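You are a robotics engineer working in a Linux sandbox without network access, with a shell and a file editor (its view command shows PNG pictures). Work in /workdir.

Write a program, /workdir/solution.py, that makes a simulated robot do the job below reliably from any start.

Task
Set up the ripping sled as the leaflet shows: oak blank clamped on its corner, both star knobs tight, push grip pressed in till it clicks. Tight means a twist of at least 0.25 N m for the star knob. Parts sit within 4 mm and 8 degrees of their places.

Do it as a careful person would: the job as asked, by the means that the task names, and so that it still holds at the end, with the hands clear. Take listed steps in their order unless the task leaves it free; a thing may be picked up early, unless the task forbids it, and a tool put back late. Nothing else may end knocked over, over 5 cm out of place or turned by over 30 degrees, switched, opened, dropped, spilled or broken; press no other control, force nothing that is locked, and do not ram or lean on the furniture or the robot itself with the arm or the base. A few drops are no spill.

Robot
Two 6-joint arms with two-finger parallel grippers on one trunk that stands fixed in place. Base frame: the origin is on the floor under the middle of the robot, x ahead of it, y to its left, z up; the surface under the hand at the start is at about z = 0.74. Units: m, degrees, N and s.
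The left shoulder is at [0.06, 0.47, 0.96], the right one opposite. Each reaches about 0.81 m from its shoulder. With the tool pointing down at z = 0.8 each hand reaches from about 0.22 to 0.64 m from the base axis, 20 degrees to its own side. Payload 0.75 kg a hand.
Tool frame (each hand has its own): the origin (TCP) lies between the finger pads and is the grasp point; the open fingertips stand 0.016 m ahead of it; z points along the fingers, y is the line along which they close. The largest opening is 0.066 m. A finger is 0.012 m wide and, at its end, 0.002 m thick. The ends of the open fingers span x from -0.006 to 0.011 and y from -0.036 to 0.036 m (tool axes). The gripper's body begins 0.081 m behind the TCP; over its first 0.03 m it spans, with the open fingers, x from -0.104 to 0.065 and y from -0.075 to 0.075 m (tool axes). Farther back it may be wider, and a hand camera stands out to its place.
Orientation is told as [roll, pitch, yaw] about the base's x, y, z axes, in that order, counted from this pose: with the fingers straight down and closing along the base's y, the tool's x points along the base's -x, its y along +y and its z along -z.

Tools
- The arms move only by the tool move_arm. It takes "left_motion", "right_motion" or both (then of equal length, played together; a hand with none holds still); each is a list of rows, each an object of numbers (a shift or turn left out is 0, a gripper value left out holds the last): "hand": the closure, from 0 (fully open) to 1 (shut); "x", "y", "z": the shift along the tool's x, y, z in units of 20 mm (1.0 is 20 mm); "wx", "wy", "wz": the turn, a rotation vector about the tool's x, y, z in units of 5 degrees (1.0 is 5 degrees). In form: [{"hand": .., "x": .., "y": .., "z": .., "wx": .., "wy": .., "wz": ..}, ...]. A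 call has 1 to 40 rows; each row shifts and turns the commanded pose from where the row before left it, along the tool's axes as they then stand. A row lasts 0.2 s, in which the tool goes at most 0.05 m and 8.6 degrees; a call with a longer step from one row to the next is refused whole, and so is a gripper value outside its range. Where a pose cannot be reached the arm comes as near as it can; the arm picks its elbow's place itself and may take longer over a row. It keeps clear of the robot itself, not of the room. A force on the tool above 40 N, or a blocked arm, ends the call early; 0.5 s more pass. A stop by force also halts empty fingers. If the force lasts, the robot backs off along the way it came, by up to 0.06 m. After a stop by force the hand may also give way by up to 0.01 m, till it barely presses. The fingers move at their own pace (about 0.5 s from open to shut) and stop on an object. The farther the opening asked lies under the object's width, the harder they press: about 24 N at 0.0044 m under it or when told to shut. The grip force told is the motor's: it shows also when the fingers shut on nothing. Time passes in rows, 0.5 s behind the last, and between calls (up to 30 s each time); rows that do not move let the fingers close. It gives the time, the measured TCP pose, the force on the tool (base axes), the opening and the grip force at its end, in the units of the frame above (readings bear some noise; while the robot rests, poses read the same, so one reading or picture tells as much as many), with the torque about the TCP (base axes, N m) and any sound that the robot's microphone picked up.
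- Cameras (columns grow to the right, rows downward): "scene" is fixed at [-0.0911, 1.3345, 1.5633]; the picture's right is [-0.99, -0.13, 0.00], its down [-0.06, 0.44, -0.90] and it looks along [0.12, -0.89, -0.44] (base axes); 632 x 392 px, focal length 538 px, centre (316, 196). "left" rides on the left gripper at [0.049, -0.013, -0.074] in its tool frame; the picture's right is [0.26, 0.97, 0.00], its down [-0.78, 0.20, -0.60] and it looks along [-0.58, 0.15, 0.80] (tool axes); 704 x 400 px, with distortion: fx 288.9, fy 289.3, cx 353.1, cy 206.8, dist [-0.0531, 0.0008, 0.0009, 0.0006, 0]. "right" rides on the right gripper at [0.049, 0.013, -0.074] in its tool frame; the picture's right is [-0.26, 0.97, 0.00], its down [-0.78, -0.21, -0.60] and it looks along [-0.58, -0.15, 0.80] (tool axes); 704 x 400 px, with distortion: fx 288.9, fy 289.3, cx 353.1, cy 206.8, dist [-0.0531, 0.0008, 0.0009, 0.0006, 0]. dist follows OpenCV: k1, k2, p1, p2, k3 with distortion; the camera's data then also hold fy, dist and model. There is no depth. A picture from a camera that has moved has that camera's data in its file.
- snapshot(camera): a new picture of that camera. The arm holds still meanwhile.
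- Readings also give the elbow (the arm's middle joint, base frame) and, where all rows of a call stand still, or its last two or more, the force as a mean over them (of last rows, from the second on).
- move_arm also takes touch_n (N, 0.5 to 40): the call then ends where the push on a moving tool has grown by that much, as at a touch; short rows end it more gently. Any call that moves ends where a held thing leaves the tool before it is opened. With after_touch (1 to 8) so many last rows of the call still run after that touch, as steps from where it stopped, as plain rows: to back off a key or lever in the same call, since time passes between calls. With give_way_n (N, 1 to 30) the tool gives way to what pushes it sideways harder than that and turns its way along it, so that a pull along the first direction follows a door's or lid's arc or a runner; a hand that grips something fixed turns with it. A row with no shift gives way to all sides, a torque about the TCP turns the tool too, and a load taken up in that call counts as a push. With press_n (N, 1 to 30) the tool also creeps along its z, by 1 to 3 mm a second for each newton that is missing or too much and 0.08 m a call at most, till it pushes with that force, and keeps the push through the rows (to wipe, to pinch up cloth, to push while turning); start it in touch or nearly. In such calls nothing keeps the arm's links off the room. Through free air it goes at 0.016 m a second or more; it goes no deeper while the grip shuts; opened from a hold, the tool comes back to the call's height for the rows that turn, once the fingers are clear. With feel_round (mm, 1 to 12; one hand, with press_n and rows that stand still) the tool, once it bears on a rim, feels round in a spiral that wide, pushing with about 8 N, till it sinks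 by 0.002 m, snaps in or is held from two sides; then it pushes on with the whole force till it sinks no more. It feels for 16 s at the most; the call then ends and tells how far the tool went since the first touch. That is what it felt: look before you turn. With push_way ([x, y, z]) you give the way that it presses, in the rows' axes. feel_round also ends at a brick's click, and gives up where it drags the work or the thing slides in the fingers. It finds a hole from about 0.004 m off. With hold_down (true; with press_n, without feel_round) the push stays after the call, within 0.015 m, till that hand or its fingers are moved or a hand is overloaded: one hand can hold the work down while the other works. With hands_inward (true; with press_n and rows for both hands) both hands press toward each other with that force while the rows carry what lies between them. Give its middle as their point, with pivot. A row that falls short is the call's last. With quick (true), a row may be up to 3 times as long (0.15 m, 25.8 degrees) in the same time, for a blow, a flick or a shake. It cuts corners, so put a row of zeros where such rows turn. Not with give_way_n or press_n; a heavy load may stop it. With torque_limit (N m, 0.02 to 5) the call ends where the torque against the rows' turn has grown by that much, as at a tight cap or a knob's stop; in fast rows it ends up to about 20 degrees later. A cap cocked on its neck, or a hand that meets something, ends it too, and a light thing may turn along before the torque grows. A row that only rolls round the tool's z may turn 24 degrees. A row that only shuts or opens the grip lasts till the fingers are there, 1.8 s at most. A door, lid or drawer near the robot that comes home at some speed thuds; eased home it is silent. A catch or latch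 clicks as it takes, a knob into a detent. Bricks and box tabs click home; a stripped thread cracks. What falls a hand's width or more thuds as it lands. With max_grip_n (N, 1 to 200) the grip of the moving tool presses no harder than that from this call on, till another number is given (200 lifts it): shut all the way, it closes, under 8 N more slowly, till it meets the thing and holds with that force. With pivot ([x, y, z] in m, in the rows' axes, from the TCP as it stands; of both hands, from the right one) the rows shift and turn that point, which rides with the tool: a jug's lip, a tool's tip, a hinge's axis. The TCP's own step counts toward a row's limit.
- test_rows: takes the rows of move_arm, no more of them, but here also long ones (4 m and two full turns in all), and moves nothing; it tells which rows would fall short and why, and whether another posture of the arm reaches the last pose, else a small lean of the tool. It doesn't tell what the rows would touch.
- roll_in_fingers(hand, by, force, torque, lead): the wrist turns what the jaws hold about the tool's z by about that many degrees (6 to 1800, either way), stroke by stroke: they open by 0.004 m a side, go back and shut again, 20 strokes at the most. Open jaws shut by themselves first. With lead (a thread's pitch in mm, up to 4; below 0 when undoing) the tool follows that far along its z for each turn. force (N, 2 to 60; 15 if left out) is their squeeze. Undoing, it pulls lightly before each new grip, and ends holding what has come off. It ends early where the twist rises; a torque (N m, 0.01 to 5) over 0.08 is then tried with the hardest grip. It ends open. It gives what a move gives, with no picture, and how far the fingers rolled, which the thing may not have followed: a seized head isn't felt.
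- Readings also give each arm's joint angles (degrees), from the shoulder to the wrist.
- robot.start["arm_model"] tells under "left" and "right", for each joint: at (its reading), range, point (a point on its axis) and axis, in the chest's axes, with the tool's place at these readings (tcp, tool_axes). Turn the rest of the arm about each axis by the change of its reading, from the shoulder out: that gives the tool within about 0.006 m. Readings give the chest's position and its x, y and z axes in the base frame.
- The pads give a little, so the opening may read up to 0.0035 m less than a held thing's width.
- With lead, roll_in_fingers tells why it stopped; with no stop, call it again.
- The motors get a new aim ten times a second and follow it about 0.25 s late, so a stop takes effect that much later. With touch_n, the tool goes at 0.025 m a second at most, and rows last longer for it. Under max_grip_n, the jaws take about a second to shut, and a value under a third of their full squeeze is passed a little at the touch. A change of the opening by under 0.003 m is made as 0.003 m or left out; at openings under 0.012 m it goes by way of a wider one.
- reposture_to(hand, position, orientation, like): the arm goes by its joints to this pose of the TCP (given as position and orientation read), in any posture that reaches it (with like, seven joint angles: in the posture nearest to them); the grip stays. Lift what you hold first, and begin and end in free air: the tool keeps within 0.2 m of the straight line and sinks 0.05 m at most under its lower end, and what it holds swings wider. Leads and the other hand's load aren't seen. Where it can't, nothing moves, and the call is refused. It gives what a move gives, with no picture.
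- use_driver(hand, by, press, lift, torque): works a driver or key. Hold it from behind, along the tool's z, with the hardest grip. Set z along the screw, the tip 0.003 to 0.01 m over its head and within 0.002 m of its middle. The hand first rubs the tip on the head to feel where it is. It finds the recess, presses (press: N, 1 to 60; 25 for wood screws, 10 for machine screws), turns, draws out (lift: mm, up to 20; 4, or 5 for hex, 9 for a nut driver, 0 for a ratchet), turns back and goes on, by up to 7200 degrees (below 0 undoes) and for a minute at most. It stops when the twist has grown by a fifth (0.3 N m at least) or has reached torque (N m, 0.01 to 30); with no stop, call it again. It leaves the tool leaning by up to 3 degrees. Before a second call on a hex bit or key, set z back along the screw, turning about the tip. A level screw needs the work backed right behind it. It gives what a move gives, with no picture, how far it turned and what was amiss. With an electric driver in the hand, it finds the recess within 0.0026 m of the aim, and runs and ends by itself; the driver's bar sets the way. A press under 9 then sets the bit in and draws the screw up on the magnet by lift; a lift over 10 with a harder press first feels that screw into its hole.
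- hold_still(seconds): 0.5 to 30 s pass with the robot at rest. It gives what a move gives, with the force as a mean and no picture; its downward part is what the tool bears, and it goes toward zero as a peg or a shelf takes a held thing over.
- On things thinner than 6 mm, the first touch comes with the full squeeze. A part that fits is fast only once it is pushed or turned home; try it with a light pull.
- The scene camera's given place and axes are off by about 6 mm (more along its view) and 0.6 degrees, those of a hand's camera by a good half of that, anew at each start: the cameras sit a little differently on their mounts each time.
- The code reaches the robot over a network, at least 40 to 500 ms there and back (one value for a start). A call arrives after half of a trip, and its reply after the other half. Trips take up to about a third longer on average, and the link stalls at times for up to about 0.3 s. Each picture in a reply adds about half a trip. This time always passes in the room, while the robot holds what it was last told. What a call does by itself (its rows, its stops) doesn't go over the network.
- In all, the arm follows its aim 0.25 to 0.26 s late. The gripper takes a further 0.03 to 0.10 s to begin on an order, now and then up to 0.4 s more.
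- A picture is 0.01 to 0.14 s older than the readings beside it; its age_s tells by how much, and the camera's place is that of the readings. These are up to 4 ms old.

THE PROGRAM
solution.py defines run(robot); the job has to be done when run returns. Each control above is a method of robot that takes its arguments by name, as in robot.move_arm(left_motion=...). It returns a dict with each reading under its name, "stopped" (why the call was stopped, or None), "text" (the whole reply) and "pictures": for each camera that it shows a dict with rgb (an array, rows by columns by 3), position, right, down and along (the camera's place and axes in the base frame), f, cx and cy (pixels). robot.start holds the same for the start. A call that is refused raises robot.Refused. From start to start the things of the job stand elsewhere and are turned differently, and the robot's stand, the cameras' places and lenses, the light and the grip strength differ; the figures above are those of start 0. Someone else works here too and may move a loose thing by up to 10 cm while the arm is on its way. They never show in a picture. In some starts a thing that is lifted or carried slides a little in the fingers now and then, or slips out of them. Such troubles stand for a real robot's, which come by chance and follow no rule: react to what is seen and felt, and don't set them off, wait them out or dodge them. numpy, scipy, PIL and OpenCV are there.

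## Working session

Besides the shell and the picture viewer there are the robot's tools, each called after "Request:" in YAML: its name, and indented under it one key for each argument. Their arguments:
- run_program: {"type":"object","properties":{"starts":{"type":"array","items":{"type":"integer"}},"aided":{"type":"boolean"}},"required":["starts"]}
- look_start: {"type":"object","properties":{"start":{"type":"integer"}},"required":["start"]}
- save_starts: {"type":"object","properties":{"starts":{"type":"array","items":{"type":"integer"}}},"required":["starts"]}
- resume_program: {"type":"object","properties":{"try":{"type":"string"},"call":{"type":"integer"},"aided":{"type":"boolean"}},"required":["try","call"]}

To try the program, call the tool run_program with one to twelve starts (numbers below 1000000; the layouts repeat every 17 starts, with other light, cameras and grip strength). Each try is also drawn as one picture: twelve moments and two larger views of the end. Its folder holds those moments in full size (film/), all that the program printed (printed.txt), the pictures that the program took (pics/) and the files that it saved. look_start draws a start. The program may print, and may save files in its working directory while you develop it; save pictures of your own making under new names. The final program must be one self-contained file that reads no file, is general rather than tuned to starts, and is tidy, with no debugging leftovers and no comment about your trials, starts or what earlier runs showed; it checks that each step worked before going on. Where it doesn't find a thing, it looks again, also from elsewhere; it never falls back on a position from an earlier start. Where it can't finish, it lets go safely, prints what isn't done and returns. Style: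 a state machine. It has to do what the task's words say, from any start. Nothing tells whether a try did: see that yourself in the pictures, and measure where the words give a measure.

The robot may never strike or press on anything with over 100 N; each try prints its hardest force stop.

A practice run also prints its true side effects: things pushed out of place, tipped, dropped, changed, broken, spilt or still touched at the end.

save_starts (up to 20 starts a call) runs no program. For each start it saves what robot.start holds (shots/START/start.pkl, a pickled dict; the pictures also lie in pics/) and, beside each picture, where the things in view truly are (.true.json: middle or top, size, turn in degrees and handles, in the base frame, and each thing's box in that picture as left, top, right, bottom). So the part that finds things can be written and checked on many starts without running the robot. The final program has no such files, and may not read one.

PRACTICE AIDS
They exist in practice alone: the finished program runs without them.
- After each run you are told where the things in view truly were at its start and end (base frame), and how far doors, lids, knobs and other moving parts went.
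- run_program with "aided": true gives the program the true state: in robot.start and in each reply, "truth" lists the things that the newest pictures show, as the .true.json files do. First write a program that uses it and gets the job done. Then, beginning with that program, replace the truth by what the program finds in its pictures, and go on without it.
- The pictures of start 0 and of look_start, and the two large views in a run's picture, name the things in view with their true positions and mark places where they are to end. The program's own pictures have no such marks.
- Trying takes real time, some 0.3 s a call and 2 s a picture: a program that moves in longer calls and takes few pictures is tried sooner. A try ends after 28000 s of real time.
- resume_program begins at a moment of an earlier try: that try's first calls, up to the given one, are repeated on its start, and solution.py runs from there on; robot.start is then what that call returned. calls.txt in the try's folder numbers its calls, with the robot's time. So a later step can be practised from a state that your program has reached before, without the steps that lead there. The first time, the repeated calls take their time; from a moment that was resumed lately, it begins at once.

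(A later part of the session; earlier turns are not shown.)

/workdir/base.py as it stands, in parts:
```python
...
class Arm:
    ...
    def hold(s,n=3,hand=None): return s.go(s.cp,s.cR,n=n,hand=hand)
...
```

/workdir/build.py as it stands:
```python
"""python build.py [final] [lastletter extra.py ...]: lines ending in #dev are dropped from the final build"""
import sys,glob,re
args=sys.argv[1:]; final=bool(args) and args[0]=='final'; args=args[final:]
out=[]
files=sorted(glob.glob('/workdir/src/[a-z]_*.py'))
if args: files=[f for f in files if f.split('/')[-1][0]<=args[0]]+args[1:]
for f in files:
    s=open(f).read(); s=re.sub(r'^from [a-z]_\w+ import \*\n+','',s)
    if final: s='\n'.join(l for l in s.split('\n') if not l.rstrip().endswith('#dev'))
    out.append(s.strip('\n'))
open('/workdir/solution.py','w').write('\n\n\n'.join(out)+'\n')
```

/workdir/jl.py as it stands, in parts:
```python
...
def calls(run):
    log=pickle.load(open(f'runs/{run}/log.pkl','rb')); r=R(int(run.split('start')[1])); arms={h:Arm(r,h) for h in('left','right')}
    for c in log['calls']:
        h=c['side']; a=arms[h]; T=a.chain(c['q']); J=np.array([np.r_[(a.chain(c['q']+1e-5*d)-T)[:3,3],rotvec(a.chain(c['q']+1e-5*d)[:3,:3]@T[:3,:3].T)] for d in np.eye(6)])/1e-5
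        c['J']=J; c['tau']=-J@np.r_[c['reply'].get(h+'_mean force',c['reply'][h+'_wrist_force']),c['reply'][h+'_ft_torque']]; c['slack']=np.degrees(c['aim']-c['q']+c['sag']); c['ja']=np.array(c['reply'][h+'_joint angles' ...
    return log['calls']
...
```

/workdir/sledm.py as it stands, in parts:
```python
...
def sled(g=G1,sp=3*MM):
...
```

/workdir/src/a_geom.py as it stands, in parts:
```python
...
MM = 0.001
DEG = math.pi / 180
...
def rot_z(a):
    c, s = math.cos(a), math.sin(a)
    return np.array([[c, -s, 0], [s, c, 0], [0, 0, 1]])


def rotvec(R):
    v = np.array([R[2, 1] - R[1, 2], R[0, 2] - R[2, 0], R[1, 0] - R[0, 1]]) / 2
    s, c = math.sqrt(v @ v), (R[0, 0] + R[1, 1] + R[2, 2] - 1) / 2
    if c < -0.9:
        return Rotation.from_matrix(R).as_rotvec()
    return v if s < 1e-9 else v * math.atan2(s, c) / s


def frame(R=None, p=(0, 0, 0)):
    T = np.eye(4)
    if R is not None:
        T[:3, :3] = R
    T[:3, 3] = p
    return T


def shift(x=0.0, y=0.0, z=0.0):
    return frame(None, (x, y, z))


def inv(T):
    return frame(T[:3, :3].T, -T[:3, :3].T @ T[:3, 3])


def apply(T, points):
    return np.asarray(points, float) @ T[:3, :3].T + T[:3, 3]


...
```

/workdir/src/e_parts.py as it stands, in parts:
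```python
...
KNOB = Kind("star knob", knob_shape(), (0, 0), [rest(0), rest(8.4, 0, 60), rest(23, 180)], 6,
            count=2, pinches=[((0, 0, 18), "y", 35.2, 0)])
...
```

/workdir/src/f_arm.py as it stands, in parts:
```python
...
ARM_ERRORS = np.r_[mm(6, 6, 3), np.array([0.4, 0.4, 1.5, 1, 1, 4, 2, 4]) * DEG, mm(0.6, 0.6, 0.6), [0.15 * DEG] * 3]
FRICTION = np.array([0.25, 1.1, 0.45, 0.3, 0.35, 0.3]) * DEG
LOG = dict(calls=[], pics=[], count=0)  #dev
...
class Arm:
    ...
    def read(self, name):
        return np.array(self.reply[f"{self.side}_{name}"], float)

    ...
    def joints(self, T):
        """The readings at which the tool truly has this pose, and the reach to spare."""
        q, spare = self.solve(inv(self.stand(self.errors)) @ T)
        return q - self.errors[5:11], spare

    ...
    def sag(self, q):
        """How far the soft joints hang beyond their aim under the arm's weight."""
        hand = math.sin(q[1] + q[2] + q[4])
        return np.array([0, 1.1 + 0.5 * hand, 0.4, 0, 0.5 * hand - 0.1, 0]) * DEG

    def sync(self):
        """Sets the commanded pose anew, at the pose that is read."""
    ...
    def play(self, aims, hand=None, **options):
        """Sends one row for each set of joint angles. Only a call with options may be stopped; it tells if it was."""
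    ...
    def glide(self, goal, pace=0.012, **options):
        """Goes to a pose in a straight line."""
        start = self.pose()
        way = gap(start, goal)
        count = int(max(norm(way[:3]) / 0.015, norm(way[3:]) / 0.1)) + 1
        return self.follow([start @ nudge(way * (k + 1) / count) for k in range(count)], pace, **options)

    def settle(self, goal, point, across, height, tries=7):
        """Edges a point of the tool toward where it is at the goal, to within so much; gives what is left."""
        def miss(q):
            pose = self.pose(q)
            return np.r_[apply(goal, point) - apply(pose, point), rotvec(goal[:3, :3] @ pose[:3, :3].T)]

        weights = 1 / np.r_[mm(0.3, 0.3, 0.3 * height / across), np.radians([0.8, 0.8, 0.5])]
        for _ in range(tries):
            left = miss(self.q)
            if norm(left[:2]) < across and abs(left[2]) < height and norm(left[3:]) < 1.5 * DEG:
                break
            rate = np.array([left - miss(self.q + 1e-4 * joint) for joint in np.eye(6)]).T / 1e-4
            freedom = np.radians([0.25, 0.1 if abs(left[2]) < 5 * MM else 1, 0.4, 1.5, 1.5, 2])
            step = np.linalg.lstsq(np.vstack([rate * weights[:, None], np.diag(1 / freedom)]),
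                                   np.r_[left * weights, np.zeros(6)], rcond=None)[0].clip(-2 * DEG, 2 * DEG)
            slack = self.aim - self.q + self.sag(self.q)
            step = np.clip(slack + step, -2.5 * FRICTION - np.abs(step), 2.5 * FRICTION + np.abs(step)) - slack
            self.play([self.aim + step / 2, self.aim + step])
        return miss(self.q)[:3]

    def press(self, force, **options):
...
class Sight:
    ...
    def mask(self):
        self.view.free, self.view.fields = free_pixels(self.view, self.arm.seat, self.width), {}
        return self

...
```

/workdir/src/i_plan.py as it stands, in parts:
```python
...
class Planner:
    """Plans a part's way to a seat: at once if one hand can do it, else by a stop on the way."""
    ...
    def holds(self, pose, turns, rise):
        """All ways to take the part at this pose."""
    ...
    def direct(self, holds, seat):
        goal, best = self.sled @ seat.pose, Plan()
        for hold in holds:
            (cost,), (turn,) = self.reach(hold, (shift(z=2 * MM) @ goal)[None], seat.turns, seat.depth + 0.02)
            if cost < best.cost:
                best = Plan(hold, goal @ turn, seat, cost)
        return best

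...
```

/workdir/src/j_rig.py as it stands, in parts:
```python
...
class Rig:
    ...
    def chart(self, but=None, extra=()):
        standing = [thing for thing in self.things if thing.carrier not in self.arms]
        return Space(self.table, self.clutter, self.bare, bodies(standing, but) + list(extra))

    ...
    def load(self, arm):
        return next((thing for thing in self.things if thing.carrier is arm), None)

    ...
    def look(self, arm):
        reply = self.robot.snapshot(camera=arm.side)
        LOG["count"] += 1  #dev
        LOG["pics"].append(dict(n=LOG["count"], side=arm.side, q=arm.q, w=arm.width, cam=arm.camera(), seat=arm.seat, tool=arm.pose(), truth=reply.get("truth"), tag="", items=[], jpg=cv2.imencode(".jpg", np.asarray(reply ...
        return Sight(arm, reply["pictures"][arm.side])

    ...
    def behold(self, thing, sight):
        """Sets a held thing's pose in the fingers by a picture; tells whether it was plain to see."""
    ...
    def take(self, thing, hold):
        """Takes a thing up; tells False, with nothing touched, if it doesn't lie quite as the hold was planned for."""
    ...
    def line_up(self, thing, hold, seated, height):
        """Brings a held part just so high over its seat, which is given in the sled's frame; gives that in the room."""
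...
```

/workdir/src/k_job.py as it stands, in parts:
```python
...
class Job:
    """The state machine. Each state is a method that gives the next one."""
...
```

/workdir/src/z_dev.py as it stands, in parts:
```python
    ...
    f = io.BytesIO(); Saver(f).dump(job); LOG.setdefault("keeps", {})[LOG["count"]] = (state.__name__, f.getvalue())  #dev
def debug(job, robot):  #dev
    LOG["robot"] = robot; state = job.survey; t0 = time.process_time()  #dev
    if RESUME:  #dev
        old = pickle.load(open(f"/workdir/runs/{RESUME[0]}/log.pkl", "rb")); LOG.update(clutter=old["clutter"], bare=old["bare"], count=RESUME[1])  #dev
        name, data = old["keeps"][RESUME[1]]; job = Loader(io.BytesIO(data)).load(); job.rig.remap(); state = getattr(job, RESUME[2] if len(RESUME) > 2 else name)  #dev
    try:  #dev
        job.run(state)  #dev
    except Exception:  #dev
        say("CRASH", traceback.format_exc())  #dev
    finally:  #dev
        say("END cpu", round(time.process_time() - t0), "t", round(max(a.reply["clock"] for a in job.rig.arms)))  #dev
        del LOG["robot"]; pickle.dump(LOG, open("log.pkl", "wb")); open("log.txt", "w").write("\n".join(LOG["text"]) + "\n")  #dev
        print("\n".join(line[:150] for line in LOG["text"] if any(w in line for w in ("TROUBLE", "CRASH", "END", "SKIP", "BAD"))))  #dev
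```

```bash
cd /workdir && grep -E "PLAN|lined|lowered|further|pressed|SEATED|settled|TROUBLE" runs/014_start7/log.txt | cut -c1-170; echo; grep -E "PLAN|lined|lowered|further|pressed|SEATED|settled|TROUBLE" runs/014_start16/log.txt | cut -c1-170
```

```text
[60] PLAN vee block [565.  169.2 754.3] left tilt 6 > 6 pad [ 0.  0. 15.] cost 0.68 to [461.6  44.6 752.2]
[69]    settled [-0.6  0.3 -1. ] opening 60.00
[82]    lined up [ 1.  -1.1  2.1]
[83]    lowered [ 1.3 -1.3  6.8] [-6.1  7.8  5.6]
[84]    pressed [ 0.6 -0.3 -0.2] [ 0.1 -1.8  2.1] stopped in row 3 (left hand): it sank and bears again, or is held from two sides; the commanded pose is now the measured
[89]    SEATED? vee block 0.77 221 [ 0.   0.4  0.   0.3 -0.4 -0.1]
[89] PLAN vee block [366.8 268.4 754.5] left tilt 48 > 48 pad [ 0.  0. 17.] cost 5.15 to [461.9 -95.3 752.2]
[96]    settled [-0.5  0.7  1.2] opening 66.10
[103]    lined up [-0.2 -0.4  0.8]
[104]    lowered [ 0.6 -1.7  7.2] [-8.9 10.5  8.3]
[105]    pressed [ 0.4 -2.2  0.2] [0.3 1.5 3.3] stopped in row 3 (left hand): it sank and bears again, or is held from two sides; the commanded pose is now the measured o
[110]    SEATED? vee block 0.80 233 [-0.6  0.9 -0.3  0.5  0.  -1. ]
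[110] PLAN end stop [490.  150.5 765.5] left tilt 0 > 0 pad [ 0.  0. 26.] cost 0.00 to [462.4 103.  746.2]
[119]    settled [ 0.6 -0.2 -0.6] opening 40.00
[127]    lined up [ 0.4 -0.   1.4]
[128]    lowered [ 0.1 -1.  11.5] [-6.9  5.6  6.8]
[129]    pressed [-0.  -0.5 -1.3] [-1.5  0.9  4.3] stopped in row 3 (left hand): it sank and bears again, or is held from two sides; the commanded pose is now the measure
[134]    SEATED? end stop 0.75 149 [-0.6 -0.4 -1.6 -0.   0.1 -0.2]
[134] PLAN end stop [428.1 177.2 765.2] right tilt 54 > 54 pad [ 0.  0. 35.] cost 4.86 to [ 462.8 -155.1  746.2]
[148]    settled [-1.6  1.7  1.3] opening 28.00
[161]    lined up [0.3 1.6 1.2]
[162]    lowered [ 0.4 -0.   5.8] [-1.4 -2.7  2.2]
[163]    further [ 1.8 -0.1  0.1] [-4.  -2.8  7.7]
[164]    pressed [1.9 0.1 0.2] [-3.7 -1.1  6.4] None
[169]    SEATED? end stop 0.85 141 [ 0.3 -0.6  0.4 -0.4  0.8 -0.6]
[169] PLAN push grip [ 663.  -333.1  754.3] right tilt 26 > 60 pad [ 0.  0. 61.] cost 4.09 to [532.7 -26.1 747.4]
[175]    settled [-0.8 -0.2  0.3] opening 50.80
[188]    lined up [ 0.4 -0.5  0.1]
[189]    lowered [ 0.  -0.6  3.8] [-2.5 -2.5  2.5]
[190]    further [ 0.9 -0.2  1.1] [-2.7 -0.4  5.6]
[191]    pressed [1.1 0.  1. ] [-3.4 -1.1  7.2] None
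[199]    SEATED? push grip 0.87 143 [ 0.6  0.5  0.7 -0.2  0.3  0. ]
[199] PLAN heel post [ 681.4 -137.3  777.4] right tilt 36 > 36 pad [ 0.  0. 28.] cost 1.68 to [540.4 -95.1 747.1]
[211]    settled [ 0.1 -0.3  0.9] opening 46.00
[220]    lined up [-0.  -0.1  1.1]
[221]    lowered [1.1 0.5 8.3] [0.4 0.3 1.1]
[222]    further [1.7 0.4 0.5] [-3.5 -3.6  6.1]
[223]    pressed [2.  0.3 0.5] [-5.5 -5.3  6.9] None
[228]    SEATED? heel post 0.75 178 [ 0.8 -1.8 -0.4 -0.3  0.2 -0. ]
[228] PLAN heel post [625.4 -25.9 777.2] right tilt 48 > 48 pad [ 0.  0. 40.] cost 4.38 to [540.4  44.9 747.2]
[238]    settled [ 0.   0.4 -0.2] opening 46.00
[245]    lined up [ 0.3  0.3 -0.5]
[246]    lowered [ 1.2  1.7 12. ] [-0.6 -3.6  2.9]
[247]    pressed [ 2.6  2.4 -0.3] [-0.1  0.7  2.1] stopped in row 3 (right hand): it sank and bears again, or is held from two sides; the commanded pose is now the measur
[252]    SEATED? heel post 0.80 185 [ 1.6 -0.6 -0.9  0.   0.1 -0. ]
[252] PLAN blank [334.1  59.  753.5] left tilt 0 > 45 pad [0. 0. 0.] cost 1.26 to [464.7 -25.4 789.2]
[260]    settled [-0.2  0.   0.9] opening 54.00
[273]    lined up [ 1.1 -0.1  0.9]
[274]    lowered [-1.5  0.5 20.1] [0.1 0.3 1.8]
[275]    further [ 1.  -3.8  9.6] [-3.7  3.4 12.4]
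[276]    pressed [ 4.8 -2.6 -2.3] [-1.8  1.3  1.4] stopped in row 3 (left hand): it sank and bears again, or is held from two sides; the commanded pose is now the measure
[281]    SEATED? blank 0.83 198 [ 2.1 -2.2 -6.4  0.  -2.5  0.2]
[281] PLAN clamp bar [540.2 276.8 747.9] left tilt 18 > 18 pad [0.  0.  8.5] cost 1.34 to [507.1  45.5 810.2]
[294]    settled [ 2.  -0.   0.2] opening 48.00
[307]    lined up [-0.9  0.1 -2.8]
[308]    lowered [ 1.7 -1.3 26.1] [ 4.1 -2.4  4.5]
[309]    pressed [ 1.1  0.2 -0. ] [-1.4  2.7  2.6] stopped in row 3 (left hand): it sank and bears again, or is held from two sides; the commanded pose is now the measure
[314]    SEATED? clamp bar 0.90 184 [ 0.3 -0.2 -0.1  0.4  0.5 -0.6]
[314] PLAN clamp bar [634.1 201.3 747.3] left tilt 18 ~ 18 pad [17.   0.   8.5] cost 8.38 to [ 360.  -106.   739.2]
[322]    settled [-0.2  0.8  0.3] opening 32.00
[329]    pressed [-0.8 -1.1  0.  -0.1  0.3  0.1] [-1.7  2.2  4.4]
[332] PLAN clamp bar [ 361.1 -110.8  747.1] right tilt 6 > 6 pad [0.  0.  8.5] cost 0.95 to [507.2 -94.7 810.2]
[345]    settled [ 0.9 -0.1  0.2] opening 36.00
[356]    lined up [0.4 0.1 0. ]
[357]    lowered [-0.4 -0.7 15.7] [-3.7 -1.5 -0.4]
[358]    further [-0.1 -0.7 -0.7] [1.5 1.4 9.3]
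[359]    pressed [-0.2 -0.8 -0.6] [1.3 2.  6.6] None
[364]    SEATED? clamp bar 0.76 175 [-0.3 -0.3 -1.5 -0.2  0.2  0.2]
[364] PLAN washer [ 323.8 -310.6  753.1] right tilt 5 > 6 pad [ 0. -0.  3.] cost 0.13 to [506.6 -94.9 826.2]
[375]    settled [-0.1 -0.1  0.6] opening 48.00
[388]    lined up [1.6 0.  1.3]
[389]    lowered [ 0.8 -0.3  3.2] [-1.6 -1.   0.9]
[390]    further [1.6 0.4 1.4] [-0.5  1.2 10.9]
[391]    pressed [ 1.  -0.5  1.7] [-3.  -3.   3.9] None
[396]    SEATED? washer 0.97 94 [-0.2  0.4  0.1 -0.1 -0.2 -0. ]
[396] PLAN washer [ 376.1 -308.8  753.3] right tilt 33 > 36 pad [ 0. -0.  3.] cost 2.73 to [506.4  45.  826.2]
[398] PLAN washer [ 376.4 -309.2  753.3] right tilt 33 > 36 pad [0. 0. 3.] cost 2.98 to [506.4  45.  826.2]
[405]    settled [0.1 0.6 0.9] opening 48.00
[418]    lined up [-0.2 -0.7  1.1]
[419]    lowered [0.5 0.1 5.3] [4.  6.  2.2]
[420]    further [1.5 1.4 4.7] [-3.1 -1.6 12.2]
[421]    pressed [-0.2 -0.1  5.4] [3.6 8.  5.7] None
[433]    lined up [-1.5  3.7  2.5]
[434]    lowered [ 3.8 -3.2  8.9] [2.1 4.3 5.8]
[435]    pressed [ 6.5 -3.9  4.9] [-0.3 -0.4  9. ] None
[447]    lined up [0.9 0.1 2.2]
[448]    lowered [-0.9  1.5  5.7] [-2.1 -1.7  6.3]
[449]    further [0.1 3.3 5.3] [-6.4 -7.   9.7]
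[450]    pressed [-2.   2.9  5.5] [-0.9 -1.2 11.9] None
[455]    SEATED? washer 0.31 85 [ 0.5  0.1 -1.7 -0.2 -0.8  0. ]
[455] TROUBLE the washer isn't where it was

[60] PLAN vee block [332.1 308.1 754.9] left tilt 0 > 0 pad [ 0.  0. 15.] cost 0.64 to [461.3  95.8 752.6]
[67]    settled [ 0.6 -0.4 -0.6] opening 60.00
[75]    lined up [-0.2 -0.3  0.7]
[76]    lowered [-0.3  0.7  1.5] [-0.8  0.3  2.6]
[77]    further [-0.3  0.9 -0. ] [-2.8  1.8  6.9]
[78]    pressed [-0.2  0.8 -0. ] [-2.5  2.1  5.9] None
[83]    SEATED? vee block 0.77 218 [ 0.8  0.3  0.5  1.2 -1.1  0.1]
[83] PLAN vee block [638.2  80.5 755.3] left tilt 36 ~ 36 pad [ 0.  0. 17.] cost 8.69 to [ 360.  -110.   739.6]
[93]    settled [ 0.3 -0.3  0.7] opening 66.10
[101]    pressed [ 0.1 -0.9  0.1  0.  -0.  -0.5] [-4.4  5.   3.6]
[104] PLAN vee block [ 359.8 -110.9  754.5] right tilt 0 > 0 pad [15.  0. 19.] cost 2.00 to [461.6 -44.1 752.6]
[117]    settled [-0.   0.8 -0. ] opening 56.00
[124]    lined up [ 0.   0.2 -0.6]
[125]    lowered [ 0.4 -0.3  0.6] [-2.  -3.5  1.2]
[126]    further [ 0.6 -0.2 -0.3] [-4.8 -6.2  6.9]
[127]    pressed [ 0.8  0.1 -0.4] [-4.1 -4.9  6. ] None
[132]    SEATED? vee block 0.70 220 [ 0.5 -0.4  0.  -0.3 -0.8 -0.2]
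[132] PLAN end stop [573.5 261.9 766.1] left tilt 0 > 0 pad [ 0.  0. 26.] cost 0.00 to [460.7 154.6 746.6]
[142]    settled [-0.5  0.2 -0.2] opening 40.00
[150]    lined up [-0.1 -0.3  0.9]
[151]    lowered [-0.3 -0.1  7. ] [-2.6  2.4  1.2]
[152]    further [ 0.  -0.2 -0.8] [0.2 0.2 6.3]
[153]    pressed [-0.  -0.3 -0.9] [0.2 0.6 8. ] None
[158]    SEATED? end stop 0.70 160 [ 1.1  0.1  1.8 -0.4 -0.4  2.1]
[158] PLAN end stop [493.3 225.3 766.1] left tilt 48 > 48 pad [ 0.   0.  25.7] cost 4.24 to [ 461.7 -102.8  746.5]
[165]    settled [-0.1  0.3  1.2] opening 54.00
[178]    lined up [2.3 1.5 1.5]
[179]    lowered [-3.4 -2.4 14.8] [-8.8  5.9  6.7]
[180]    pressed [-2.4 -1.5 13.7] [-3.6  3.4  8.9] None
[192]    lined up [ 1.1 -0.1  1.2]
[193]    lowered [-1.  -2.4 14.8] [-8.2  7.6 10.1]
[194]    pressed [-6.   1.1 14.3] [-4.3  3.9  9.4] None
[206]    lined up [ 1.6 -0.2  2. ]
[207]    lowered [-1.5  0.5 14.6] [-2.2  1.2 10.3]
[208]    pressed [ 0.5 -0.6 14.1] [-2.6  2.2  8.9] None
[213]    SEATED? end stop 0.85 183 [ 4.4 -2.5 14.1  1.4  0.3  1.6]
[213] PLAN push grip [ 598.2 -294.7  754.7] right tilt 39 > 54 pad [ 0.  0. 29.] cost 6.47 to [544.6  20.4 747.8]
[224]    settled [-0.7  0.7 -0.4] opening 26.80
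[236]    lined up [ 0.5 -0.   0.9]
[237]    lowered [ 0.2 -0.5 11.1] [-1.2 -0.5  2.3]
[238]    pressed [-1.7 -1.   0.3] [-0.9 -0.7 -0.4] stopped in row 3 (right hand): it sank and bears again, or is held from two sides; the commanded pose is now the measur
[246]    SEATED? push grip 0.86 113 [ 0.5 -0.2 -0.7  0.3  0.8 -0. ]
[246] PLAN heel post [656.7 -99.3 777.8] right tilt 36 > 36 pad [ 0.  0. 28.] cost 1.63 to [553.2 -44.  747.6]
[252]    settled [0.5 0.7 0.6] opening 46.00
[265]    lined up [0.9 2.8 2.3]
[266]    lowered [ 0.8 -0.5  7.7] [-2.  -3.2  0.6]
[267]    further [1.7 0.2 0.2] [-3.4 -4.4  3.6]
[268]    pressed [2.1 0.6 0.1] [-8.1 -7.2  7.2] None
[273]    SEATED? heel post 0.76 169 [ 0.4 -2.3 -0.3 -0.4  0.2  0. ]
[273] PLAN heel post [ 438.6 -180.5  777.5] left tilt 54 > 54 pad [ 0.  0. 52.] cost 5.63 to [544.3  95.7 747.6]
[287]    settled [-0.6 -2.5  5.2] opening 46.00
[295]    lined up [-0.1  0.2  0.6]
[296]    lowered [-0.3 -0.8  7.4] [0.4 0.  1.6]
[297]    further [ 0.  -1.1  0.5] [-5.1  3.1  6. ]
[298]    pressed [ 0.4 -1.5  0.5] [-6.1  3.5  6.9] None
[303]    SEATED? heel post 0.88 213 [-0.9 -0.3  0.6 -0.1  1.1 -0.3]
[303] PLAN blank [329.2  39.2 754.3] right tilt 0 > 45 pad [0. 0. 0.] cost 1.27 to [473.8  20.6 789.6]
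[306] TROUBLE the blank isn't where it was
[309] PLAN clamp bar [406.4 460.6 748. ] left tilt 6 > 6 pad [0.  0.  8.5] cost 0.83 to [511.4  93.  810.6]
[318]    settled [0.6 0.4 0.8] opening 32.00
[332]    lined up [ 1.5 -1.5  2.4]
[333]    lowered [-1.   1.1 18.6] [ 0.3 -0.3 -0.1]
[334]    further [ 0.6  0.3 -0.4] [-0.5  0.5  6.6]
[335]    pressed [ 0.4  0.4 -0.6] [-2.4  1.   5.6] None
[340]    SEATED? clamp bar 0.66 164 [-1.9  0.3 -1.3  0.4  3.8 -0.4]
[340] PLAN clamp bar [484.7 317.2 747.9] left tilt 0 ~ 0 pad [0.  0.  8.5] cost 8.41 to [300.  -46.  739.6]
[350]    settled [0.7 0.1 0.3] opening 32.00
[357]    pressed [ 0.3  2.3 -1.   0.1 -0.  -0. ] [ 2.2 -6.7  5.4]
[360] PLAN clamp bar [297.7 -49.7 747.5] right tilt 18 > 18 pad [0.  0.  8.5] cost 2.16 to [519.3 -46.6 810.6]
[369]    settled [ 0.6 -0.5  0.1] opening 48.00
[378]    lined up [ 0.4 -0.1  0.4]
[379]    lowered [-0.2 -0.3 18. ] [0.9 1.1 1. ]
[380]    further [ 1.2  0.4 -1.7] [0.1 1.3 8.2]
[381]    pressed [ 0.1 -0.3 -2.4] [-3.1 -1.8  3.9] None
[386]    SEATED? clamp bar 0.77 245 [-0.2 -0.5 -1.9  0.5 -4.6 -0.1]
[386] PLAN washer [ 385.7 -257.8  753.6] right tilt 15 > 18 pad [0. 0. 3.] cost 1.14 to [519.5 -45.8 826.6]
[393]    settled [-0.4  0.5  0.2] opening 48.00
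[406]    lined up [-0.4 -0.4  0.5]
[407]    lowered [0.5 0.9 9.4] [1.5 1.1 7.8]
[408]    pressed [0.3 0.8 0.7] [-2.3 -1.6  3.7] stopped in row 3 (right hand): it sank and bears again, or is held from two sides; the commanded pose is now the measured 
[413]    SEATED? washer 0.92 96 [ 0.  -0.5 -0.8 -0.2 -0.1 -0. ]
[413] PLAN washer [ 324.4 -259.7  753.3] right tilt 51 > 54 pad [0. 0. 3.] cost 5.02 to [510.8  93.6 826.6]
[421]    settled [-0.4  0.   1.2] opening 48.00
[434]    lined up [-0.  -0.6  1.4]
[435]    lowered [-0.3  2.7  7.6] [2.2 5.8 0.1]
[436]    pressed [-0.3  4.4  1.3] [-0.7 -0.4  1. ] stopped in row 3 (right hand): it sank and bears again, or is held from two sides; the commanded pose is now the measur
[441]    SEATED? washer 0.28 85 [ 0.8  0.1 -1.   2.4 -1.2  0. ]
[441] TROUBLE the washer isn't where it was
```

```bash
cd /workdir && cat > t8.py <<'E'
from jl import *
for run in ('015_start0','015_start17','015_start34'):
    C=calls(run)
    S=np.array([c['slack'] for c in C if 106<=c['n']<=137]); 
    S2=np.array([np.degrees(c['aim']+c['sag'])-c['ja'] for c in C if 106<=c['n']<=137])
    T=np.array([c['tau'] for c in C if 106<=c['n']<=137])
    print(run)
    for j in range(6):
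        A=np.c_[S[:,j],np.ones(len(S))]; k=np.linalg.lstsq(A,T[:,j],rcond=None)[0]; print(j,'Nm/deg %.3f off %.2f resid %.2f range %.2f'%(k[0],k[1],(A@k-T[:,j]).std(),np.ptp(S[:,j])))
    if run.endswith('t0'):
        for c in C:
            if 106<=c['n']<=137: print(c['n'],c['slack'],c['tau'],c['reply']['left_position'])
print(C[-3]['reply']['text'])
E
./py t8.py
```

```text
015_start0
0 Nm/deg 1.172 off 0.05 resid 0.22 range 2.62
1 Nm/deg 4.013 off -0.10 resid 0.90 range 3.24
2 Nm/deg 4.192 off 0.80 resid 0.64 range 2.34
3 Nm/deg 0.702 off -0.08 resid 0.12 range 1.03
4 Nm/deg 1.187 off 0.21 resid 0.31 range 2.06
5 Nm/deg 0.123 off 0.01 resid 0.05 range 1.19
106 [ 0.01  0.02 -0.04  0.00  0.02  0.01] [ 0.35  0.16  0.07  0.09  0.01 -0.01] [0.4969, 0.2806, 0.7559]
107 [-0.03  1.44  0.70  0.14  0.03 -0.01] [-0.28  5.31  2.75 -0.11  0.07  0.00] [0.4971, 0.2806, 0.7554]
108 [ 0.00  1.86  0.86  0.15  0.19  0.02] [ 0.25  8.20  4.34  0.08  0.16 -0.02] [0.4973, 0.2808, 0.7551]
109 [ 0.04  2.28  1.06  0.04  0.19  0.14] [ 0.02  8.66  4.81  0.05  0.45  0.01] [0.4972, 0.2808, 0.7551]
110 [ 0.00  2.63  1.41  0.18  0.03  0.02] [-0.06  9.90  5.60  0.04  0.59  0.04] [0.4972, 0.2808, 0.755]
111 [ 0.00  3.06  1.56  0.19  0.17  0.02] [  0.28  13.08   7.74   0.17   0.91   0.02] [0.4973, 0.2808, 0.7548]
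112 [ 0.79  3.05  1.57  0.06  0.17  0.13] [ 0.87 13.19  7.79  0.31  0.92 -0.03] [0.4973, 0.2807, 0.7548]
113 [ 1.34  3.05  1.57  0.57  0.17 -0.27] [ 1.76 12.71  7.39  0.61  0.81 -0.06] [0.4972, 0.2805, 0.7548]
114 [-0.78  3.06  1.55  0.32  0.18 -0.18] [-0.49 12.22  6.85 -0.06  0.63  0.08] [0.4973, 0.2809, 0.7548]
115 [-1.28  3.13  1.43 -0.32  0.33 -0.04] [-1.31 12.17  6.61 -0.42  0.49  0.07] [0.4974, 0.2812, 0.7549]
116 [ 0.05  3.06  1.56  0.06  0.17 -0.05] [-0.10 11.81  6.52 -0.09  0.50 -0.03] [0.4973, 0.2808, 0.7548]
117 [ 0.01  3.10  1.83  0.19  0.31 -0.17] [-0.07 14.06  8.21 -0.02  0.91 -0.02] [0.4974, 0.2808, 0.7548]
118 [ 0.01  3.16  2.05  0.19  0.48 -0.18] [  0.05  14.13   8.85   0.06   1.33   0.02] [0.4973, 0.2808, 0.7548]
119 [ 0.00  3.08  1.18  0.19  0.18 -0.08] [ 0.11 10.78  5.57  0.08  0.26 -0.00] [0.4972, 0.2808, 0.7549]
120 [ 0.01  2.96  1.08  0.19 -0.15 -0.17] [ 0.18 10.54  4.80  0.08 -0.26  0.02] [0.4973, 0.2808, 0.7549]
121 [ 0.00  3.16  1.35  0.19  0.48 -0.08] [  0.10  13.06   7.61   0.08   0.83   0.01] [0.4973, 0.2808, 0.7548]
122 [ 0.28  3.18  1.35  0.42  0.48  0.18] [  0.49  12.85   7.26   0.26   0.70   0.09] [0.4974, 0.281, 0.7549]
123 [ 0.55  3.19  1.34  0.65  0.48  0.13] [  1.05  12.75   7.42   0.41   0.85   0.07] [0.4975, 0.2811, 0.755]
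124 [-0.27  3.13  1.40 -0.04  0.36 -0.13] [-0.48 11.63  6.32 -0.17  0.43 -0.03] [0.4971, 0.2807, 0.7548]
125 [-0.54  3.16  1.34 -0.27  0.40 -0.18] [-0.86 11.22  6.21 -0.30  0.56 -0.07] [0.4969, 0.2806, 0.7548]
126 [-0.18  3.13  1.41  0.71  0.35 -0.09] [  0.13  12.59   6.74   0.23   0.46   0.09] [0.4971, 0.2807, 0.7548]
127 [-0.06  2.98  1.73  0.31  0.62 -0.11] [  0.15  11.00   6.94   0.17   1.20   0.08] [0.4971, 0.2807, 0.7549]
128 [ 0.00  2.97  1.75  0.19  1.37  0.02] [ 0.24 12.35  9.27  0.09  2.30 -0.06] [0.4972, 0.2808, 0.7549]
129 [ 0.11  3.02  1.61 -0.06 -0.59  0.28] [ 0.08 13.84  6.88  0.05  0.01 -0.01] [0.4975, 0.2809, 0.7547]
130 [ 0.06  3.25  1.15  0.07 -0.70  0.15] [-0.18 14.27  5.94 -0.10 -0.84 -0.04] [0.4974, 0.2809, 0.7547]
131 [ 0.01  3.26  1.17  0.19  0.66  0.02] [-0.19 11.56  6.08 -0.08  0.37 -0.00] [0.4971, 0.2809, 0.7549]
132 [-0.04  3.20  1.29  0.31  0.50  0.30] [-0.17 11.59  6.15  0.06  0.40  0.10] [0.4971, 0.2808, 0.7549]
133 [-0.04  3.17  1.33  0.31  0.49  0.81] [  0.08  12.66   7.00   0.19   0.56   0.12] [0.4972, 0.2808, 0.7548]
134 [ 0.01  3.20  1.30  0.20  0.50 -0.18] [ 0.07 12.69  7.28  0.06  0.76 -0.05] [0.4972, 0.2809, 0.7549]
135 [ 0.01  3.17  1.32  0.21  0.50 -0.39] [ 0.19 12.70  7.03  0.03  0.55 -0.06] [0.4973, 0.2809, 0.7548]
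136 [ 0.00  3.21  1.27  0.20  0.51  0.52] [-0.21 11.85  6.34  0.04  0.44  0.08] [0.4971, 0.2809, 0.7549]
137 [-0.02  0.12 -0.29  0.13  0.07  0.20] [-0.50  0.15  0.01 -0.15 -0.04  0.04] [0.4959, 0.2812, 0.7557]
015_start17
0 Nm/deg 1.217 off -0.04 resid 0.20 range 2.62
1 Nm/deg 4.166 off -0.17 resid 0.80 range 3.15
2 Nm/deg 3.808 off 0.58 resid 0.52 range 2.29
3 Nm/deg 0.572 off -0.05 resid 0.10 range 1.23
4 Nm/deg 1.086 off 0.40 resid 0.30 range 2.53
5 Nm/deg 0.117 off 0.02 resid 0.05 range 1.32
015_start34
0 Nm/deg 1.144 off -0.06 resid 0.21 range 2.67
1 Nm/deg 3.749 off 1.14 resid 1.04 range 3.11
2 Nm/deg 3.668 off 0.57 resid 0.56 range 2.27
3 Nm/deg 0.659 off -0.08 resid 0.11 range 0.98
4 Nm/deg 1.002 off 0.32 resid 0.24 range 2.71
5 Nm/deg 0.159 off 0.01 resid 0.04 range 1.24
clock: 212.4
left_position: [0.4977, 0.2817, 0.7549]
left_orientation: [0.1, 0.9, -23.7]
left_wrist_force: [0.9, -0.2, 24.9]
left_mean force: [1.39, -0.52, 24.3]
left_ft_torque: [-0.04, -0.11, -0.07]
left_width: 0.0
left_grip_force: 25.7
left_joint angles: [23.3, 42.2, 0.0, 86.5, -0.1, 52.2, -0.4]
left_elbow: [0.2861, 0.373, 1.1419]
right_position: [0.3427, -0.0743, 1.0091]
right_orientation: [-1.1, 0.7, 0.4]
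right_wrist_force: [0.4, -0.4, -0.4]
right_mean force: [-0.06, -0.13, 0.05]
right_ft_torque: [0.01, 0.02, -0.01]
right_width: 0.0659
right_grip_force: 0.0
right_joint angles: [54.5, 27.4, 0.0, 60.7, 0.0, 93.2, 54.0]
right_elbow: [0.1709, -0.3152, 1.1991]
left joints allow a turn about the tool's z of: [170.0, -170.0]
chest position: [-0.0004, -0.0002, 0.96]
chest axes: [[1.0, 0.0, 0.0003], [0.0, 1.0, 0.0002], [-0.0003, -0.0002, 1.0]]
```

```bash
cd /workdir && cat > t9.py <<'E'
from jl import *
W=np.array([.2,.7,.28,.15,.08,.25])
X=[];Y=[];Q=[]
for run in ('014_start7','014_start16'):
    C=calls(run); last={}
    for c in C:
        h=c['side']
        if h in last and c['tag'] in('move',) and not c['options']:
            p=last[h]; d=np.degrees(c['q']-p['q'])
            Q.append(np.r_[c['q'],h=='left',c['reply'][h+'_width']]); X.append(d); Y.append(np.degrees(c['aim']-c['q']))
        last[h]=c
X,Y,Q=map(np.array,(X,Y,Q)); print(len(X))
hand=np.sin(Q[:,1]+Q[:,2]+Q[:,4]); up=np.sin(Q[:,1]+.2); fore=np.sin(Q[:,1]+Q[:,2])
for j in range(6):
    ok=np.abs(X[:,j])>2
    A=np.c_[np.sign(X[:,j]),np.ones(len(X)),hand,up,fore,Q[:,6],np.sin(Q[:,3])*np.sin(Q[:,4]),np.sin(Q[:,5])][ok]; y=Y[ok,j]
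    k=np.linalg.lstsq(A,y,rcond=None)[0]; print(j,k,'res %.2f'%(A@k-y).std(),'only sign,const %.2f'%(A[:,:2]@np.linalg.lstsq(A[:,:2],y,rcond=None)[0]-y).std(),ok.sum())
E
./py t9.py; ./py jl.py 014_start16 170 180;  ./py jl.py 014_start16 257 266
```

```text
183
0 [ 0.18 -0.05 -0.05  0.15 -0.12  0.03  0.04  0.04] res 0.20 only sign,const 0.20 145
1 [ 0.46  1.16  0.10 -0.72 -1.62 -0.09  0.34 -0.06] res 0.49 only sign,const 0.58 157
2 [ 0.35 -0.40 -0.33 -0.21 -0.11  0.06  0.09  0.03] res 0.49 only sign,const 0.51 166
3 [ 0.05  0.05 -0.14 -0.05  0.08 -0.08  0.44 -0.06] res 0.33 only sign,const 0.36 93
4 [ 0.04 -0.27 -0.16  0.08  0.30 -0.06 -0.19 -0.04] res 0.32 only sign,const 0.32 169
5 [ 0.25 -0.16  0.16  0.04  0.05  0.02  0.23  0.04] res 0.34 only sign,const 0.35 147
170 l foll da [-0.02  3.19 -1.96  0.82 -0.67 -1.44] dq [ 0.46  3.87 -2.09  1.02 -0.83 -1.54] s [-0.53  0.80 -0.13 -0.04  0.31  0.36] t [-0.87  2.24  1.28 -0.42  0.01  0.02] 
172 l sett da [-0.24 -0.10 -0.65 -2.00  0.78  1.59] dq [-0.03  0.12 -0.68 -1.35  1.08  1.18] s [-0.74  0.58 -0.10 -0.69  0.01  0.77] t [-1.80  1.26  0.37 -0.39 -0.55 -0.02] 
173 l sett da [-0.03 -0.07 -0.53 -1.83  0.10  1.28] dq [ 0.12  0.07 -0.62 -1.72  0.48  1.87] s [-0.88  0.43 -0.02 -0.81 -0.36  0.17] t [-2.04  1.64  0.35 -0.59 -0.75 -0.10] 
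174 l sett da [ 0.15 -0.05 -0.45 -1.24 -0.10  0.59] dq [ 0.20  0.05 -0.48 -1.47  0.02  0.91] s [-0.93  0.34  0.01 -0.58 -0.48 -0.15] t [-1.77  2.28  0.69 -0.77 -0.67 -0.23] 
175 l sett da [ 0.15 -0.04 -0.36 -0.88  0.05  0.62] dq [ 0.19  0.03 -0.43 -1.43 -0.00  1.05] s [-0.97  0.27  0.09 -0.03 -0.42 -0.58] t [-2.60  0.48 -0.71 -0.45 -1.20 -0.11] 
176 l sett da [ 0.15 -0.03 -0.28 -0.46  0.20  0.47] dq [ 0.03 -0.05  0.10 -0.06 -0.17 -0.03] s [-0.85  0.30 -0.29 -0.43 -0.05 -0.08] t [-1.14  1.34  0.59 -0.60 -0.13 -0.25] 
177 l sett da [ 0.02 -0.03 -0.28 -0.43  0.27  0.48] dq [ 0.01  0.08 -0.22 -0.24  0.13  0.25] s [-0.84  0.19 -0.35 -0.62  0.09  0.15] t [-1.31  1.07  0.35 -0.56 -0.28 -0.20] 
178 l sett da [ 0.01 -0.03 -0.28 -0.39  0.30  0.46] dq [ 0.00  0.00  0.00  0.00  0.00  0.00] s [-0.83  0.16 -0.63 -1.00  0.39  0.61] t [-0.77  1.43  1.22 -0.55  0.42 -0.14] 
179 l foll da [ 0.02  2.86 -3.68 -1.30  2.44  2.39] dq [ 0.03  1.27 -2.93 -1.60  2.34  2.29] s [-0.84  1.75 -1.38 -0.70  0.48  0.71] t [-2.33  3.05  0.37 -0.43 -1.25 -0.04] 
180 l pres da [ 0.00  0.00  0.00  0.00  0.00  0.00] dq [ 0.02 -1.74  4.36  2.57 -3.71 -2.76] s [-0.86  3.50 -5.74 -3.28  4.20  3.47] t [-0.34  6.01  3.33 -0.99  0.29 -0.08] 
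[ 46.70  64.90  44.20  45.60  42.80 -66.10]
257 r foll da [-0.17  1.90 -0.79 -0.23 -1.24  0.83] dq [-0.00  2.02 -0.64 -0.06 -0.73  0.73] s [-0.17  0.80 -0.60 -0.37 -0.15  0.34] t [ 0.42  0.51 -0.51  0.05 -0.69  0.01] 
259 r sett da [-0.16  0.06  0.30 -0.53 -0.75  0.59] dq [ 0.01  0.43 -0.40 -0.18 -0.02  0.22] s [-0.34  0.43  0.09 -0.72 -0.87  0.70] t [ 0.16 -0.38 -1.29 -0.13 -0.96  0.02] 
260 r sett da [-0.06  0.01  0.03 -0.42 -0.04  0.23] dq [-0.11  0.02 -0.05 -0.30 -0.42  0.35] s [-0.30  0.42  0.17 -0.84 -0.48  0.59] t [ 0.05 -0.35 -0.92 -0.08 -0.67  0.05] 
261 r sett da [ 0.02 -0.00  0.04  0.06  0.40 -0.16] dq [-0.04 -0.02  0.03 -0.26  0.37  0.06] s [-0.23  0.43  0.18 -0.52 -0.46  0.37] t [ 0.07 -0.52 -0.74 -0.08 -0.41  0.05] 
262 r sett da [ 0.06  0.00  0.04  0.24 -0.00 -0.21] dq [ 0.03 -0.00  0.09  0.03 -0.42  0.12] s [-0.21  0.44  0.13 -0.31 -0.04  0.03] t [-0.32  0.09 -0.00 -0.06  0.02  0.01] 
263 r sett da [ 0.04 -0.01  0.01  0.10  0.36 -0.23] dq [ 0.01  0.01  0.03 -0.23  0.05  0.10] s [-0.17  0.42  0.10  0.02  0.26 -0.29] t [ 0.03 -0.17  0.24  0.02  0.26  0.00] 
264 r sett da [ 0.06 -0.01 -0.01  0.24  0.31 -0.25] dq [-0.02 -0.06  0.42  0.19  0.08 -0.25] s [-0.09  0.47 -0.33  0.08  0.49 -0.29] t [-0.07  0.29  0.68  0.04  0.47 -0.05] 
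265 r sett da [ 0.07 -0.03 -0.21 -0.06 -0.01  0.14] dq [-0.03 -0.02  0.03  0.10  0.29 -0.17] s [ 0.01  0.46 -0.56 -0.09  0.19  0.03] t [ 0.00  0.21 -0.57 -0.08 -0.53 -0.04] 
266 r foll da [ 0.20  1.19 -0.31 -0.70 -1.30  1.08] dq [ 0.03  0.81 -0.27 -0.69 -0.97  0.95] s [ 0.18  0.85 -0.60 -0.09 -0.14  0.16] t [ 0.74 -0.28 -0.88  0.02 -0.71  0.01] 
[ 46.90  56.90  56.40 -31.70  46.30  64.00]
```

```bash
cd /workdir
./py - <<'E'
import pickle
l=pickle.load(open('/workdir/runs/014_start7/log.pkl','rb')); print({k:v[0] for k,v in l['keeps'].items()})
E
sed -n 392,400p runs/014_start7/calls.txt | cut -c1-200; tail -3 runs/014_start7/calls.txt | cut -c1-200; ls runs/014_start7; cat runs/014_start7/printed.txt | tail -30 | cut -c1-250
```

```text
{0: 'survey', 60: 'fetch', 71: 'insert', 89: 'fetch', 98: 'insert', 110: 'fetch', 121: 'insert', 134: 'fetch', 150: 'insert', 169: 'fetch', 177: 'insert', 199: 'fetch', 213: 'insert', 228: 'fetch', 240: 'insert', 252: 'fetch', 262: 'insert', 281: 'fetch', 296: 'insert', 314: 'fetch', 324: 'set_down', 332: 'fetch', 347: 'insert', 364: 'fetch', 377: 'insert', 396: 'fetch', 398: 'fetch', 407: 'insert', 422: 'insert', 436: 'insert', 455: 'recover', 458: 'finish'}
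392 648.0 s reposture_to
393 649.6 s move_arm
394 651.5 s move_arm
395 653.1 s move_arm
396 653.2 s snapshot
397 658.9 s move_arm
398 658.9 s snapshot
399 666.9 s move_arm
400 667.0 s snapshot
457 787.0 s reposture_to
458 789.0 s move_arm
459 793.2 s move_arm
calls.txt
film
film.png
log.pkl
log.txt
pics
printed.txt
solution.py
[281] BAD blank
[455] TROUBLE the washer isn't where it was
[459] END cpu 68 t 793
```

```bash
cd /workdir && ./py - <<'E'
import re
def sub(f,a,b,n=1):
    s=open(f).read(); assert a in s,(f,a); open(f,'w').write(s.replace(a,b,n))
f='src/f_arm.py'
sub(f,"FRICTION = np.array([0.25, 1.1, 0.45, 0.3, 0.35, 0.3]) * DEG","""# The joints' stiffness in N m per radian, and the lag at which each one breaks away from its friction.
STIFFNESS = np.array([67, 230, 223, 37, 63, 7.5])
FRICTION = np.array([0.25, 0.9, 0.4, 0.25, 0.2, 0.35]) * DEG""")
sub(f,"""            slack = self.aim - self.q + self.sag(self.q)
            step = np.clip(slack + step, -2.5 * FRICTION - np.abs(step), 2.5 * FRICTION + np.abs(step)) - slack
            self.play([self.aim + step / 2, self.aim + step])
        return miss(self.q)[:3]
""","""            sag = self.sag(self.q)
            lead = self.lead(self.q, step, np.clip(self.aim - self.q + sag, -2.5 * FRICTION, 2.5 * FRICTION) - sag)
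            self.play([self.q + lead + step / 2, self.q + lead + step])
        return miss(self.q)[:3]

    def jacobian(self, point):
        \"\"\"For each joint, how a point of the tool shifts and how the tool turns as it moves.\"\"\"
        pose, moved = self.pose(), self.pose(self.q + 1e-5 * np.eye(6))
        return np.array([np.r_[apply(T, point) - apply(pose, point), rotvec(T[:3, :3] @ pose[:3, :3].T)] for T in moved]) / 1e-5

    def bear(self, force, point, rows=4):
        \"\"\"Leans straight down with a point of the tool, by giving each joint just the lag for its share of the load.\"\"\"
        torques = self.jacobian(point)[:, 2] * -force
        aim = self.q - self.sag(self.q) + torques / STIFFNESS + 0.8 * FRICTION * np.tanh(torques / force / 0.05)
        self.play([(self.aim + aim) / 2] + [aim] * (rows - 1))
""")
E
cat > x6.py <<'E'
RESUME=("014_start7",396,"knob")
def knob(self):
    rig=self.rig; seat=min(self.steps[-1],key=lambda s:s.pose[1,3])
    best=None
    for thing in [t for t in rig.things if t.kind is KNOB]:
        pl=Planner(rig.arms[1:],rig.chart(thing),rig.sled.pose,KNOB); plan=pl.direct(pl.holds(thing.pose,KNOB.alike,.045),seat)
        say('knob',thing.middle/MM,float(plan.cost))
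        if best is None or plan.cost<best[1].cost: best=thing,plan
    thing,plan=best; hold=plan.hold; arm=hold.arm; arm.sync()
    say('tilt',math.degrees(math.acos(-(plan.target@hold.grasp)[2,2])))
    rig.take(thing,hold) or rig.take(thing,hold)
    seated=inv(rig.sled.pose)@plan.target
    goal=rig.line_up(thing,hold,seated,seat.depth+2.5*MM)
    off=lambda:(inv(shift(*goal[:3,3]))@thing.pose)[:3,3]/MM
    arm.glide(shift(z=seat.depth-3*MM)@goal@inv(thing.local),.003); say('lowered',off(),arm.read('wrist_force'))
    for f in(2,4):
        arm.bear(f,thing.local[:3,3]); say('bear',f,off(),arm.read('wrist_force'))
    rig.behold(thing,rig.look(arm).mask()); say('seen',off())
    self.thing,self.plan,self.goal=thing,plan,goal
    return self.turn
def turn(self):
    rig,thing,goal=self.rig,self.thing,self.goal; arm=self.plan.hold.arm
    off=lambda:(inv(shift(*goal[:3,3]))@thing.pose)[:3,3]/MM
    for k in range(6):
        pose=arm.pose(); axis=shift(*thing.pose[:3,3]); lead=arm.aim-arm.q
        q=arm.joints(np.array([axis@frame(rot_z(-a*DEG))@inv(axis)@pose for a in(5,10,15)]))[0]
        arm.play(list(q+lead)); say('turned',off(),np.degrees(arm.aim-arm.q+arm.sag(arm.q)),np.degrees(arm.q),arm.reply.get('heard'),arm.reply['stopped'])
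    rig.behold(thing,rig.look(arm).mask())
    return None
Job.knob,Job.turn=knob,turn
E
python build.py z x6.py
```

```text
(no output)
```

Request:
resume_program:
  try: "014_start7"
  call: 396

```text
start 7: the program crashed; ended at 653 s after 0 calls; force stops 0; side effects: none; picture: runs/016_start7/film.png
truly, at the start (base frame, m): vee block middle [0.563, 0.169, 0.755], turned 105.0 degrees; end stop middle [0.489, 0.151, 0.766], turned 89.0 degrees; heel post middle [0.68, -0.137, 0.777], turned 50.0 degrees; clamp bar middle [0.632, 0.201, 0.748], turned 11.0 degrees; washer middle [0.322, -0.31, 0.753], turned -90.0 degrees; vee block middle [0.365, 0.269, 0.755], turned 70.0 degrees; end stop middle [0.427, 0.177, 0.766], turned -26.0 degrees; heel post middle [0.623, -0.026, 0.777], turned 104.0 degrees; clamp bar middle [0.539, 0.277, 0.748], turned 128.0 degrees; washer middle [0.374, -0.308, 0.753], turned -93.0 degrees; short oak blank middle [0.332, 0.059, 0.755], turned -73.0 degrees; star knob middle [0.595, -0.245, 0.751], turned -164.0 degrees; star knob middle [0.357, -0.23, 0.751], turned -121.0 degrees; push grip middle [0.661, -0.333, 0.755], turned -36.0 degrees; ripping sled middle [0.492, -0.025, 0.79], turned -90.0 degrees; rubber ring middle [0.538, 0.382, 0.744], turned -90.0 degrees
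truly, at the end (base frame, m): vee block middle [0.463, 0.045, 0.768], turned 90.0 degrees; end stop middle [0.463, 0.106, 0.773], turned -90.0 degrees; heel post middle [0.539, -0.094, 0.785], turned 5.0 degrees; clamp bar middle [0.5, -0.095, 0.818], turned -90.0 degrees; washer middle [0.505, -0.094, 0.827], turned -113.0 degrees; vee block middle [0.463, -0.094, 0.768], turned 90.0 degrees; end stop middle [0.463, -0.153, 0.773], turned -90.0 degrees; heel post middle [0.539, 0.046, 0.785], turned 59.0 degrees; clamp bar middle [0.502, 0.045, 0.818], turned -91.0 degrees; short oak blank middle [0.463, -0.022, 0.79], turned -90.0 degrees; star knob middle [0.595, -0.245, 0.751], turned -164.0 degrees; star knob middle [0.357, -0.23, 0.751], turned -121.0 degrees; push grip middle [0.533, -0.024, 0.788], turned 148.0 degrees; ripping sled middle [0.495, -0.024, 0.79], turned -90.0 degrees; leaflet middle [0.86, -0.136, 0.873], turned -93.0 degrees; rubber ring middle [0.538, 0.382, 0.744], turned -90.0 degrees
Traceback (most recent call last):
  File "solution.py", line 1905, in run
    job = Job(robot)
  File "solution.py", line 1786, in __init__
    self.rig, self.steps = Rig(robot), leaflet()
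                           ~~~^^^^^^^
  File "solution.py", line 1430, in __init__
    self.arms = [Arm(robot, side) for side in ("left", "right")]
                 ~~~^^^^^^^^^^^^^
  File "solution.py", line 662, in __init__
    picture = start["pictures"][side]
              ~~~~~~~~~~~~~~~~~^^^^^^
KeyError: 'left'
```

```bash
cd /workdir && ./py - <<'E'
def sub(f,a,b,n=1):
    s=open(f).read(); assert a in s,(f,a); open(f,'w').write(s.replace(a,b,n))
sub('src/k_job.py',"""    job = Job(robot)
    return debug(job, robot)  #dev
""","""    return debug(robot)  #dev
    job = Job(robot)
""")
sub('src/z_dev.py',"""def debug(job, robot):  #dev
    LOG["robot"] = robot; state = job.survey; t0 = time.process_time()  #dev
    if RESUME:  #dev""","""def debug(robot):  #dev
    LOG["robot"] = robot; t0 = time.process_time()  #dev
    if not RESUME:  #dev
        job = Job(robot); state = job.survey  #dev
    else:  #dev""")
E
python build.py z x6.py
```

```text
(no output)
```

Request:
resume_program:
  try: "014_start7"
  call: 396

```text
start 7: the program ran to its end; ended at 687 s after 28 calls; force stops 0; side effects: sl knob1 is still touched; picture: runs/017_start7/film.png
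truly, at the start (base frame, m): vee block middle [0.563, 0.169, 0.755], turned 105.0 degrees; end stop middle [0.489, 0.151, 0.766], turned 89.0 degrees; heel post middle [0.68, -0.137, 0.777], turned 50.0 degrees; clamp bar middle [0.632, 0.201, 0.748], turned 11.0 degrees; washer middle [0.322, -0.31, 0.753], turned -90.0 degrees; vee block middle [0.365, 0.269, 0.755], turned 70.0 degrees; end stop middle [0.427, 0.177, 0.766], turned -26.0 degrees; heel post middle [0.623, -0.026, 0.777], turned 104.0 degrees; clamp bar middle [0.539, 0.277, 0.748], turned 128.0 degrees; washer middle [0.374, -0.308, 0.753], turned -93.0 degrees; short oak blank middle [0.332, 0.059, 0.755], turned -73.0 degrees; star knob middle [0.595, -0.245, 0.751], turned -164.0 degrees; star knob middle [0.357, -0.23, 0.751], turned -121.0 degrees; push grip middle [0.661, -0.333, 0.755], turned -36.0 degrees; ripping sled middle [0.492, -0.025, 0.79], turned -90.0 degrees; rubber ring middle [0.538, 0.382, 0.744], turned -90.0 degrees
truly, at the end (base frame, m): end stop middle [0.463, 0.105, 0.773], turned -90.0 degrees; heel post middle [0.538, -0.095, 0.785], turned 5.0 degrees; clamp bar middle [0.5, -0.095, 0.818], turned -90.0 degrees; washer middle [0.504, -0.094, 0.827], turned -114.0 degrees; vee block middle [0.463, -0.094, 0.768], turned 90.0 degrees; end stop middle [0.462, -0.154, 0.773], turned -90.0 degrees; clamp bar middle [0.501, 0.045, 0.818], turned -91.0 degrees; short oak blank middle [0.462, -0.022, 0.79], turned -90.0 degrees; star knob middle [0.595, -0.245, 0.751], turned -164.0 degrees; star knob middle [0.504, -0.095, 0.847], turned 150.0 degrees; push grip middle [0.532, -0.025, 0.788], turned 148.0 degrees; ripping sled middle [0.494, -0.025, 0.79], turned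 -90.0 degrees; leaflet middle [0.86, -0.136, 0.873], turned -93.0 degrees; rubber ring middle [0.538, 0.518, 0.744], turned -90.0 degrees; rubber ring middle [0.602, 0.518, 0.744], turned -90.0 degrees; padauk socket knob middle [0.665, 0.518, 0.757], turned -68.0 degrees
[424] END cpu 2 t 687
```

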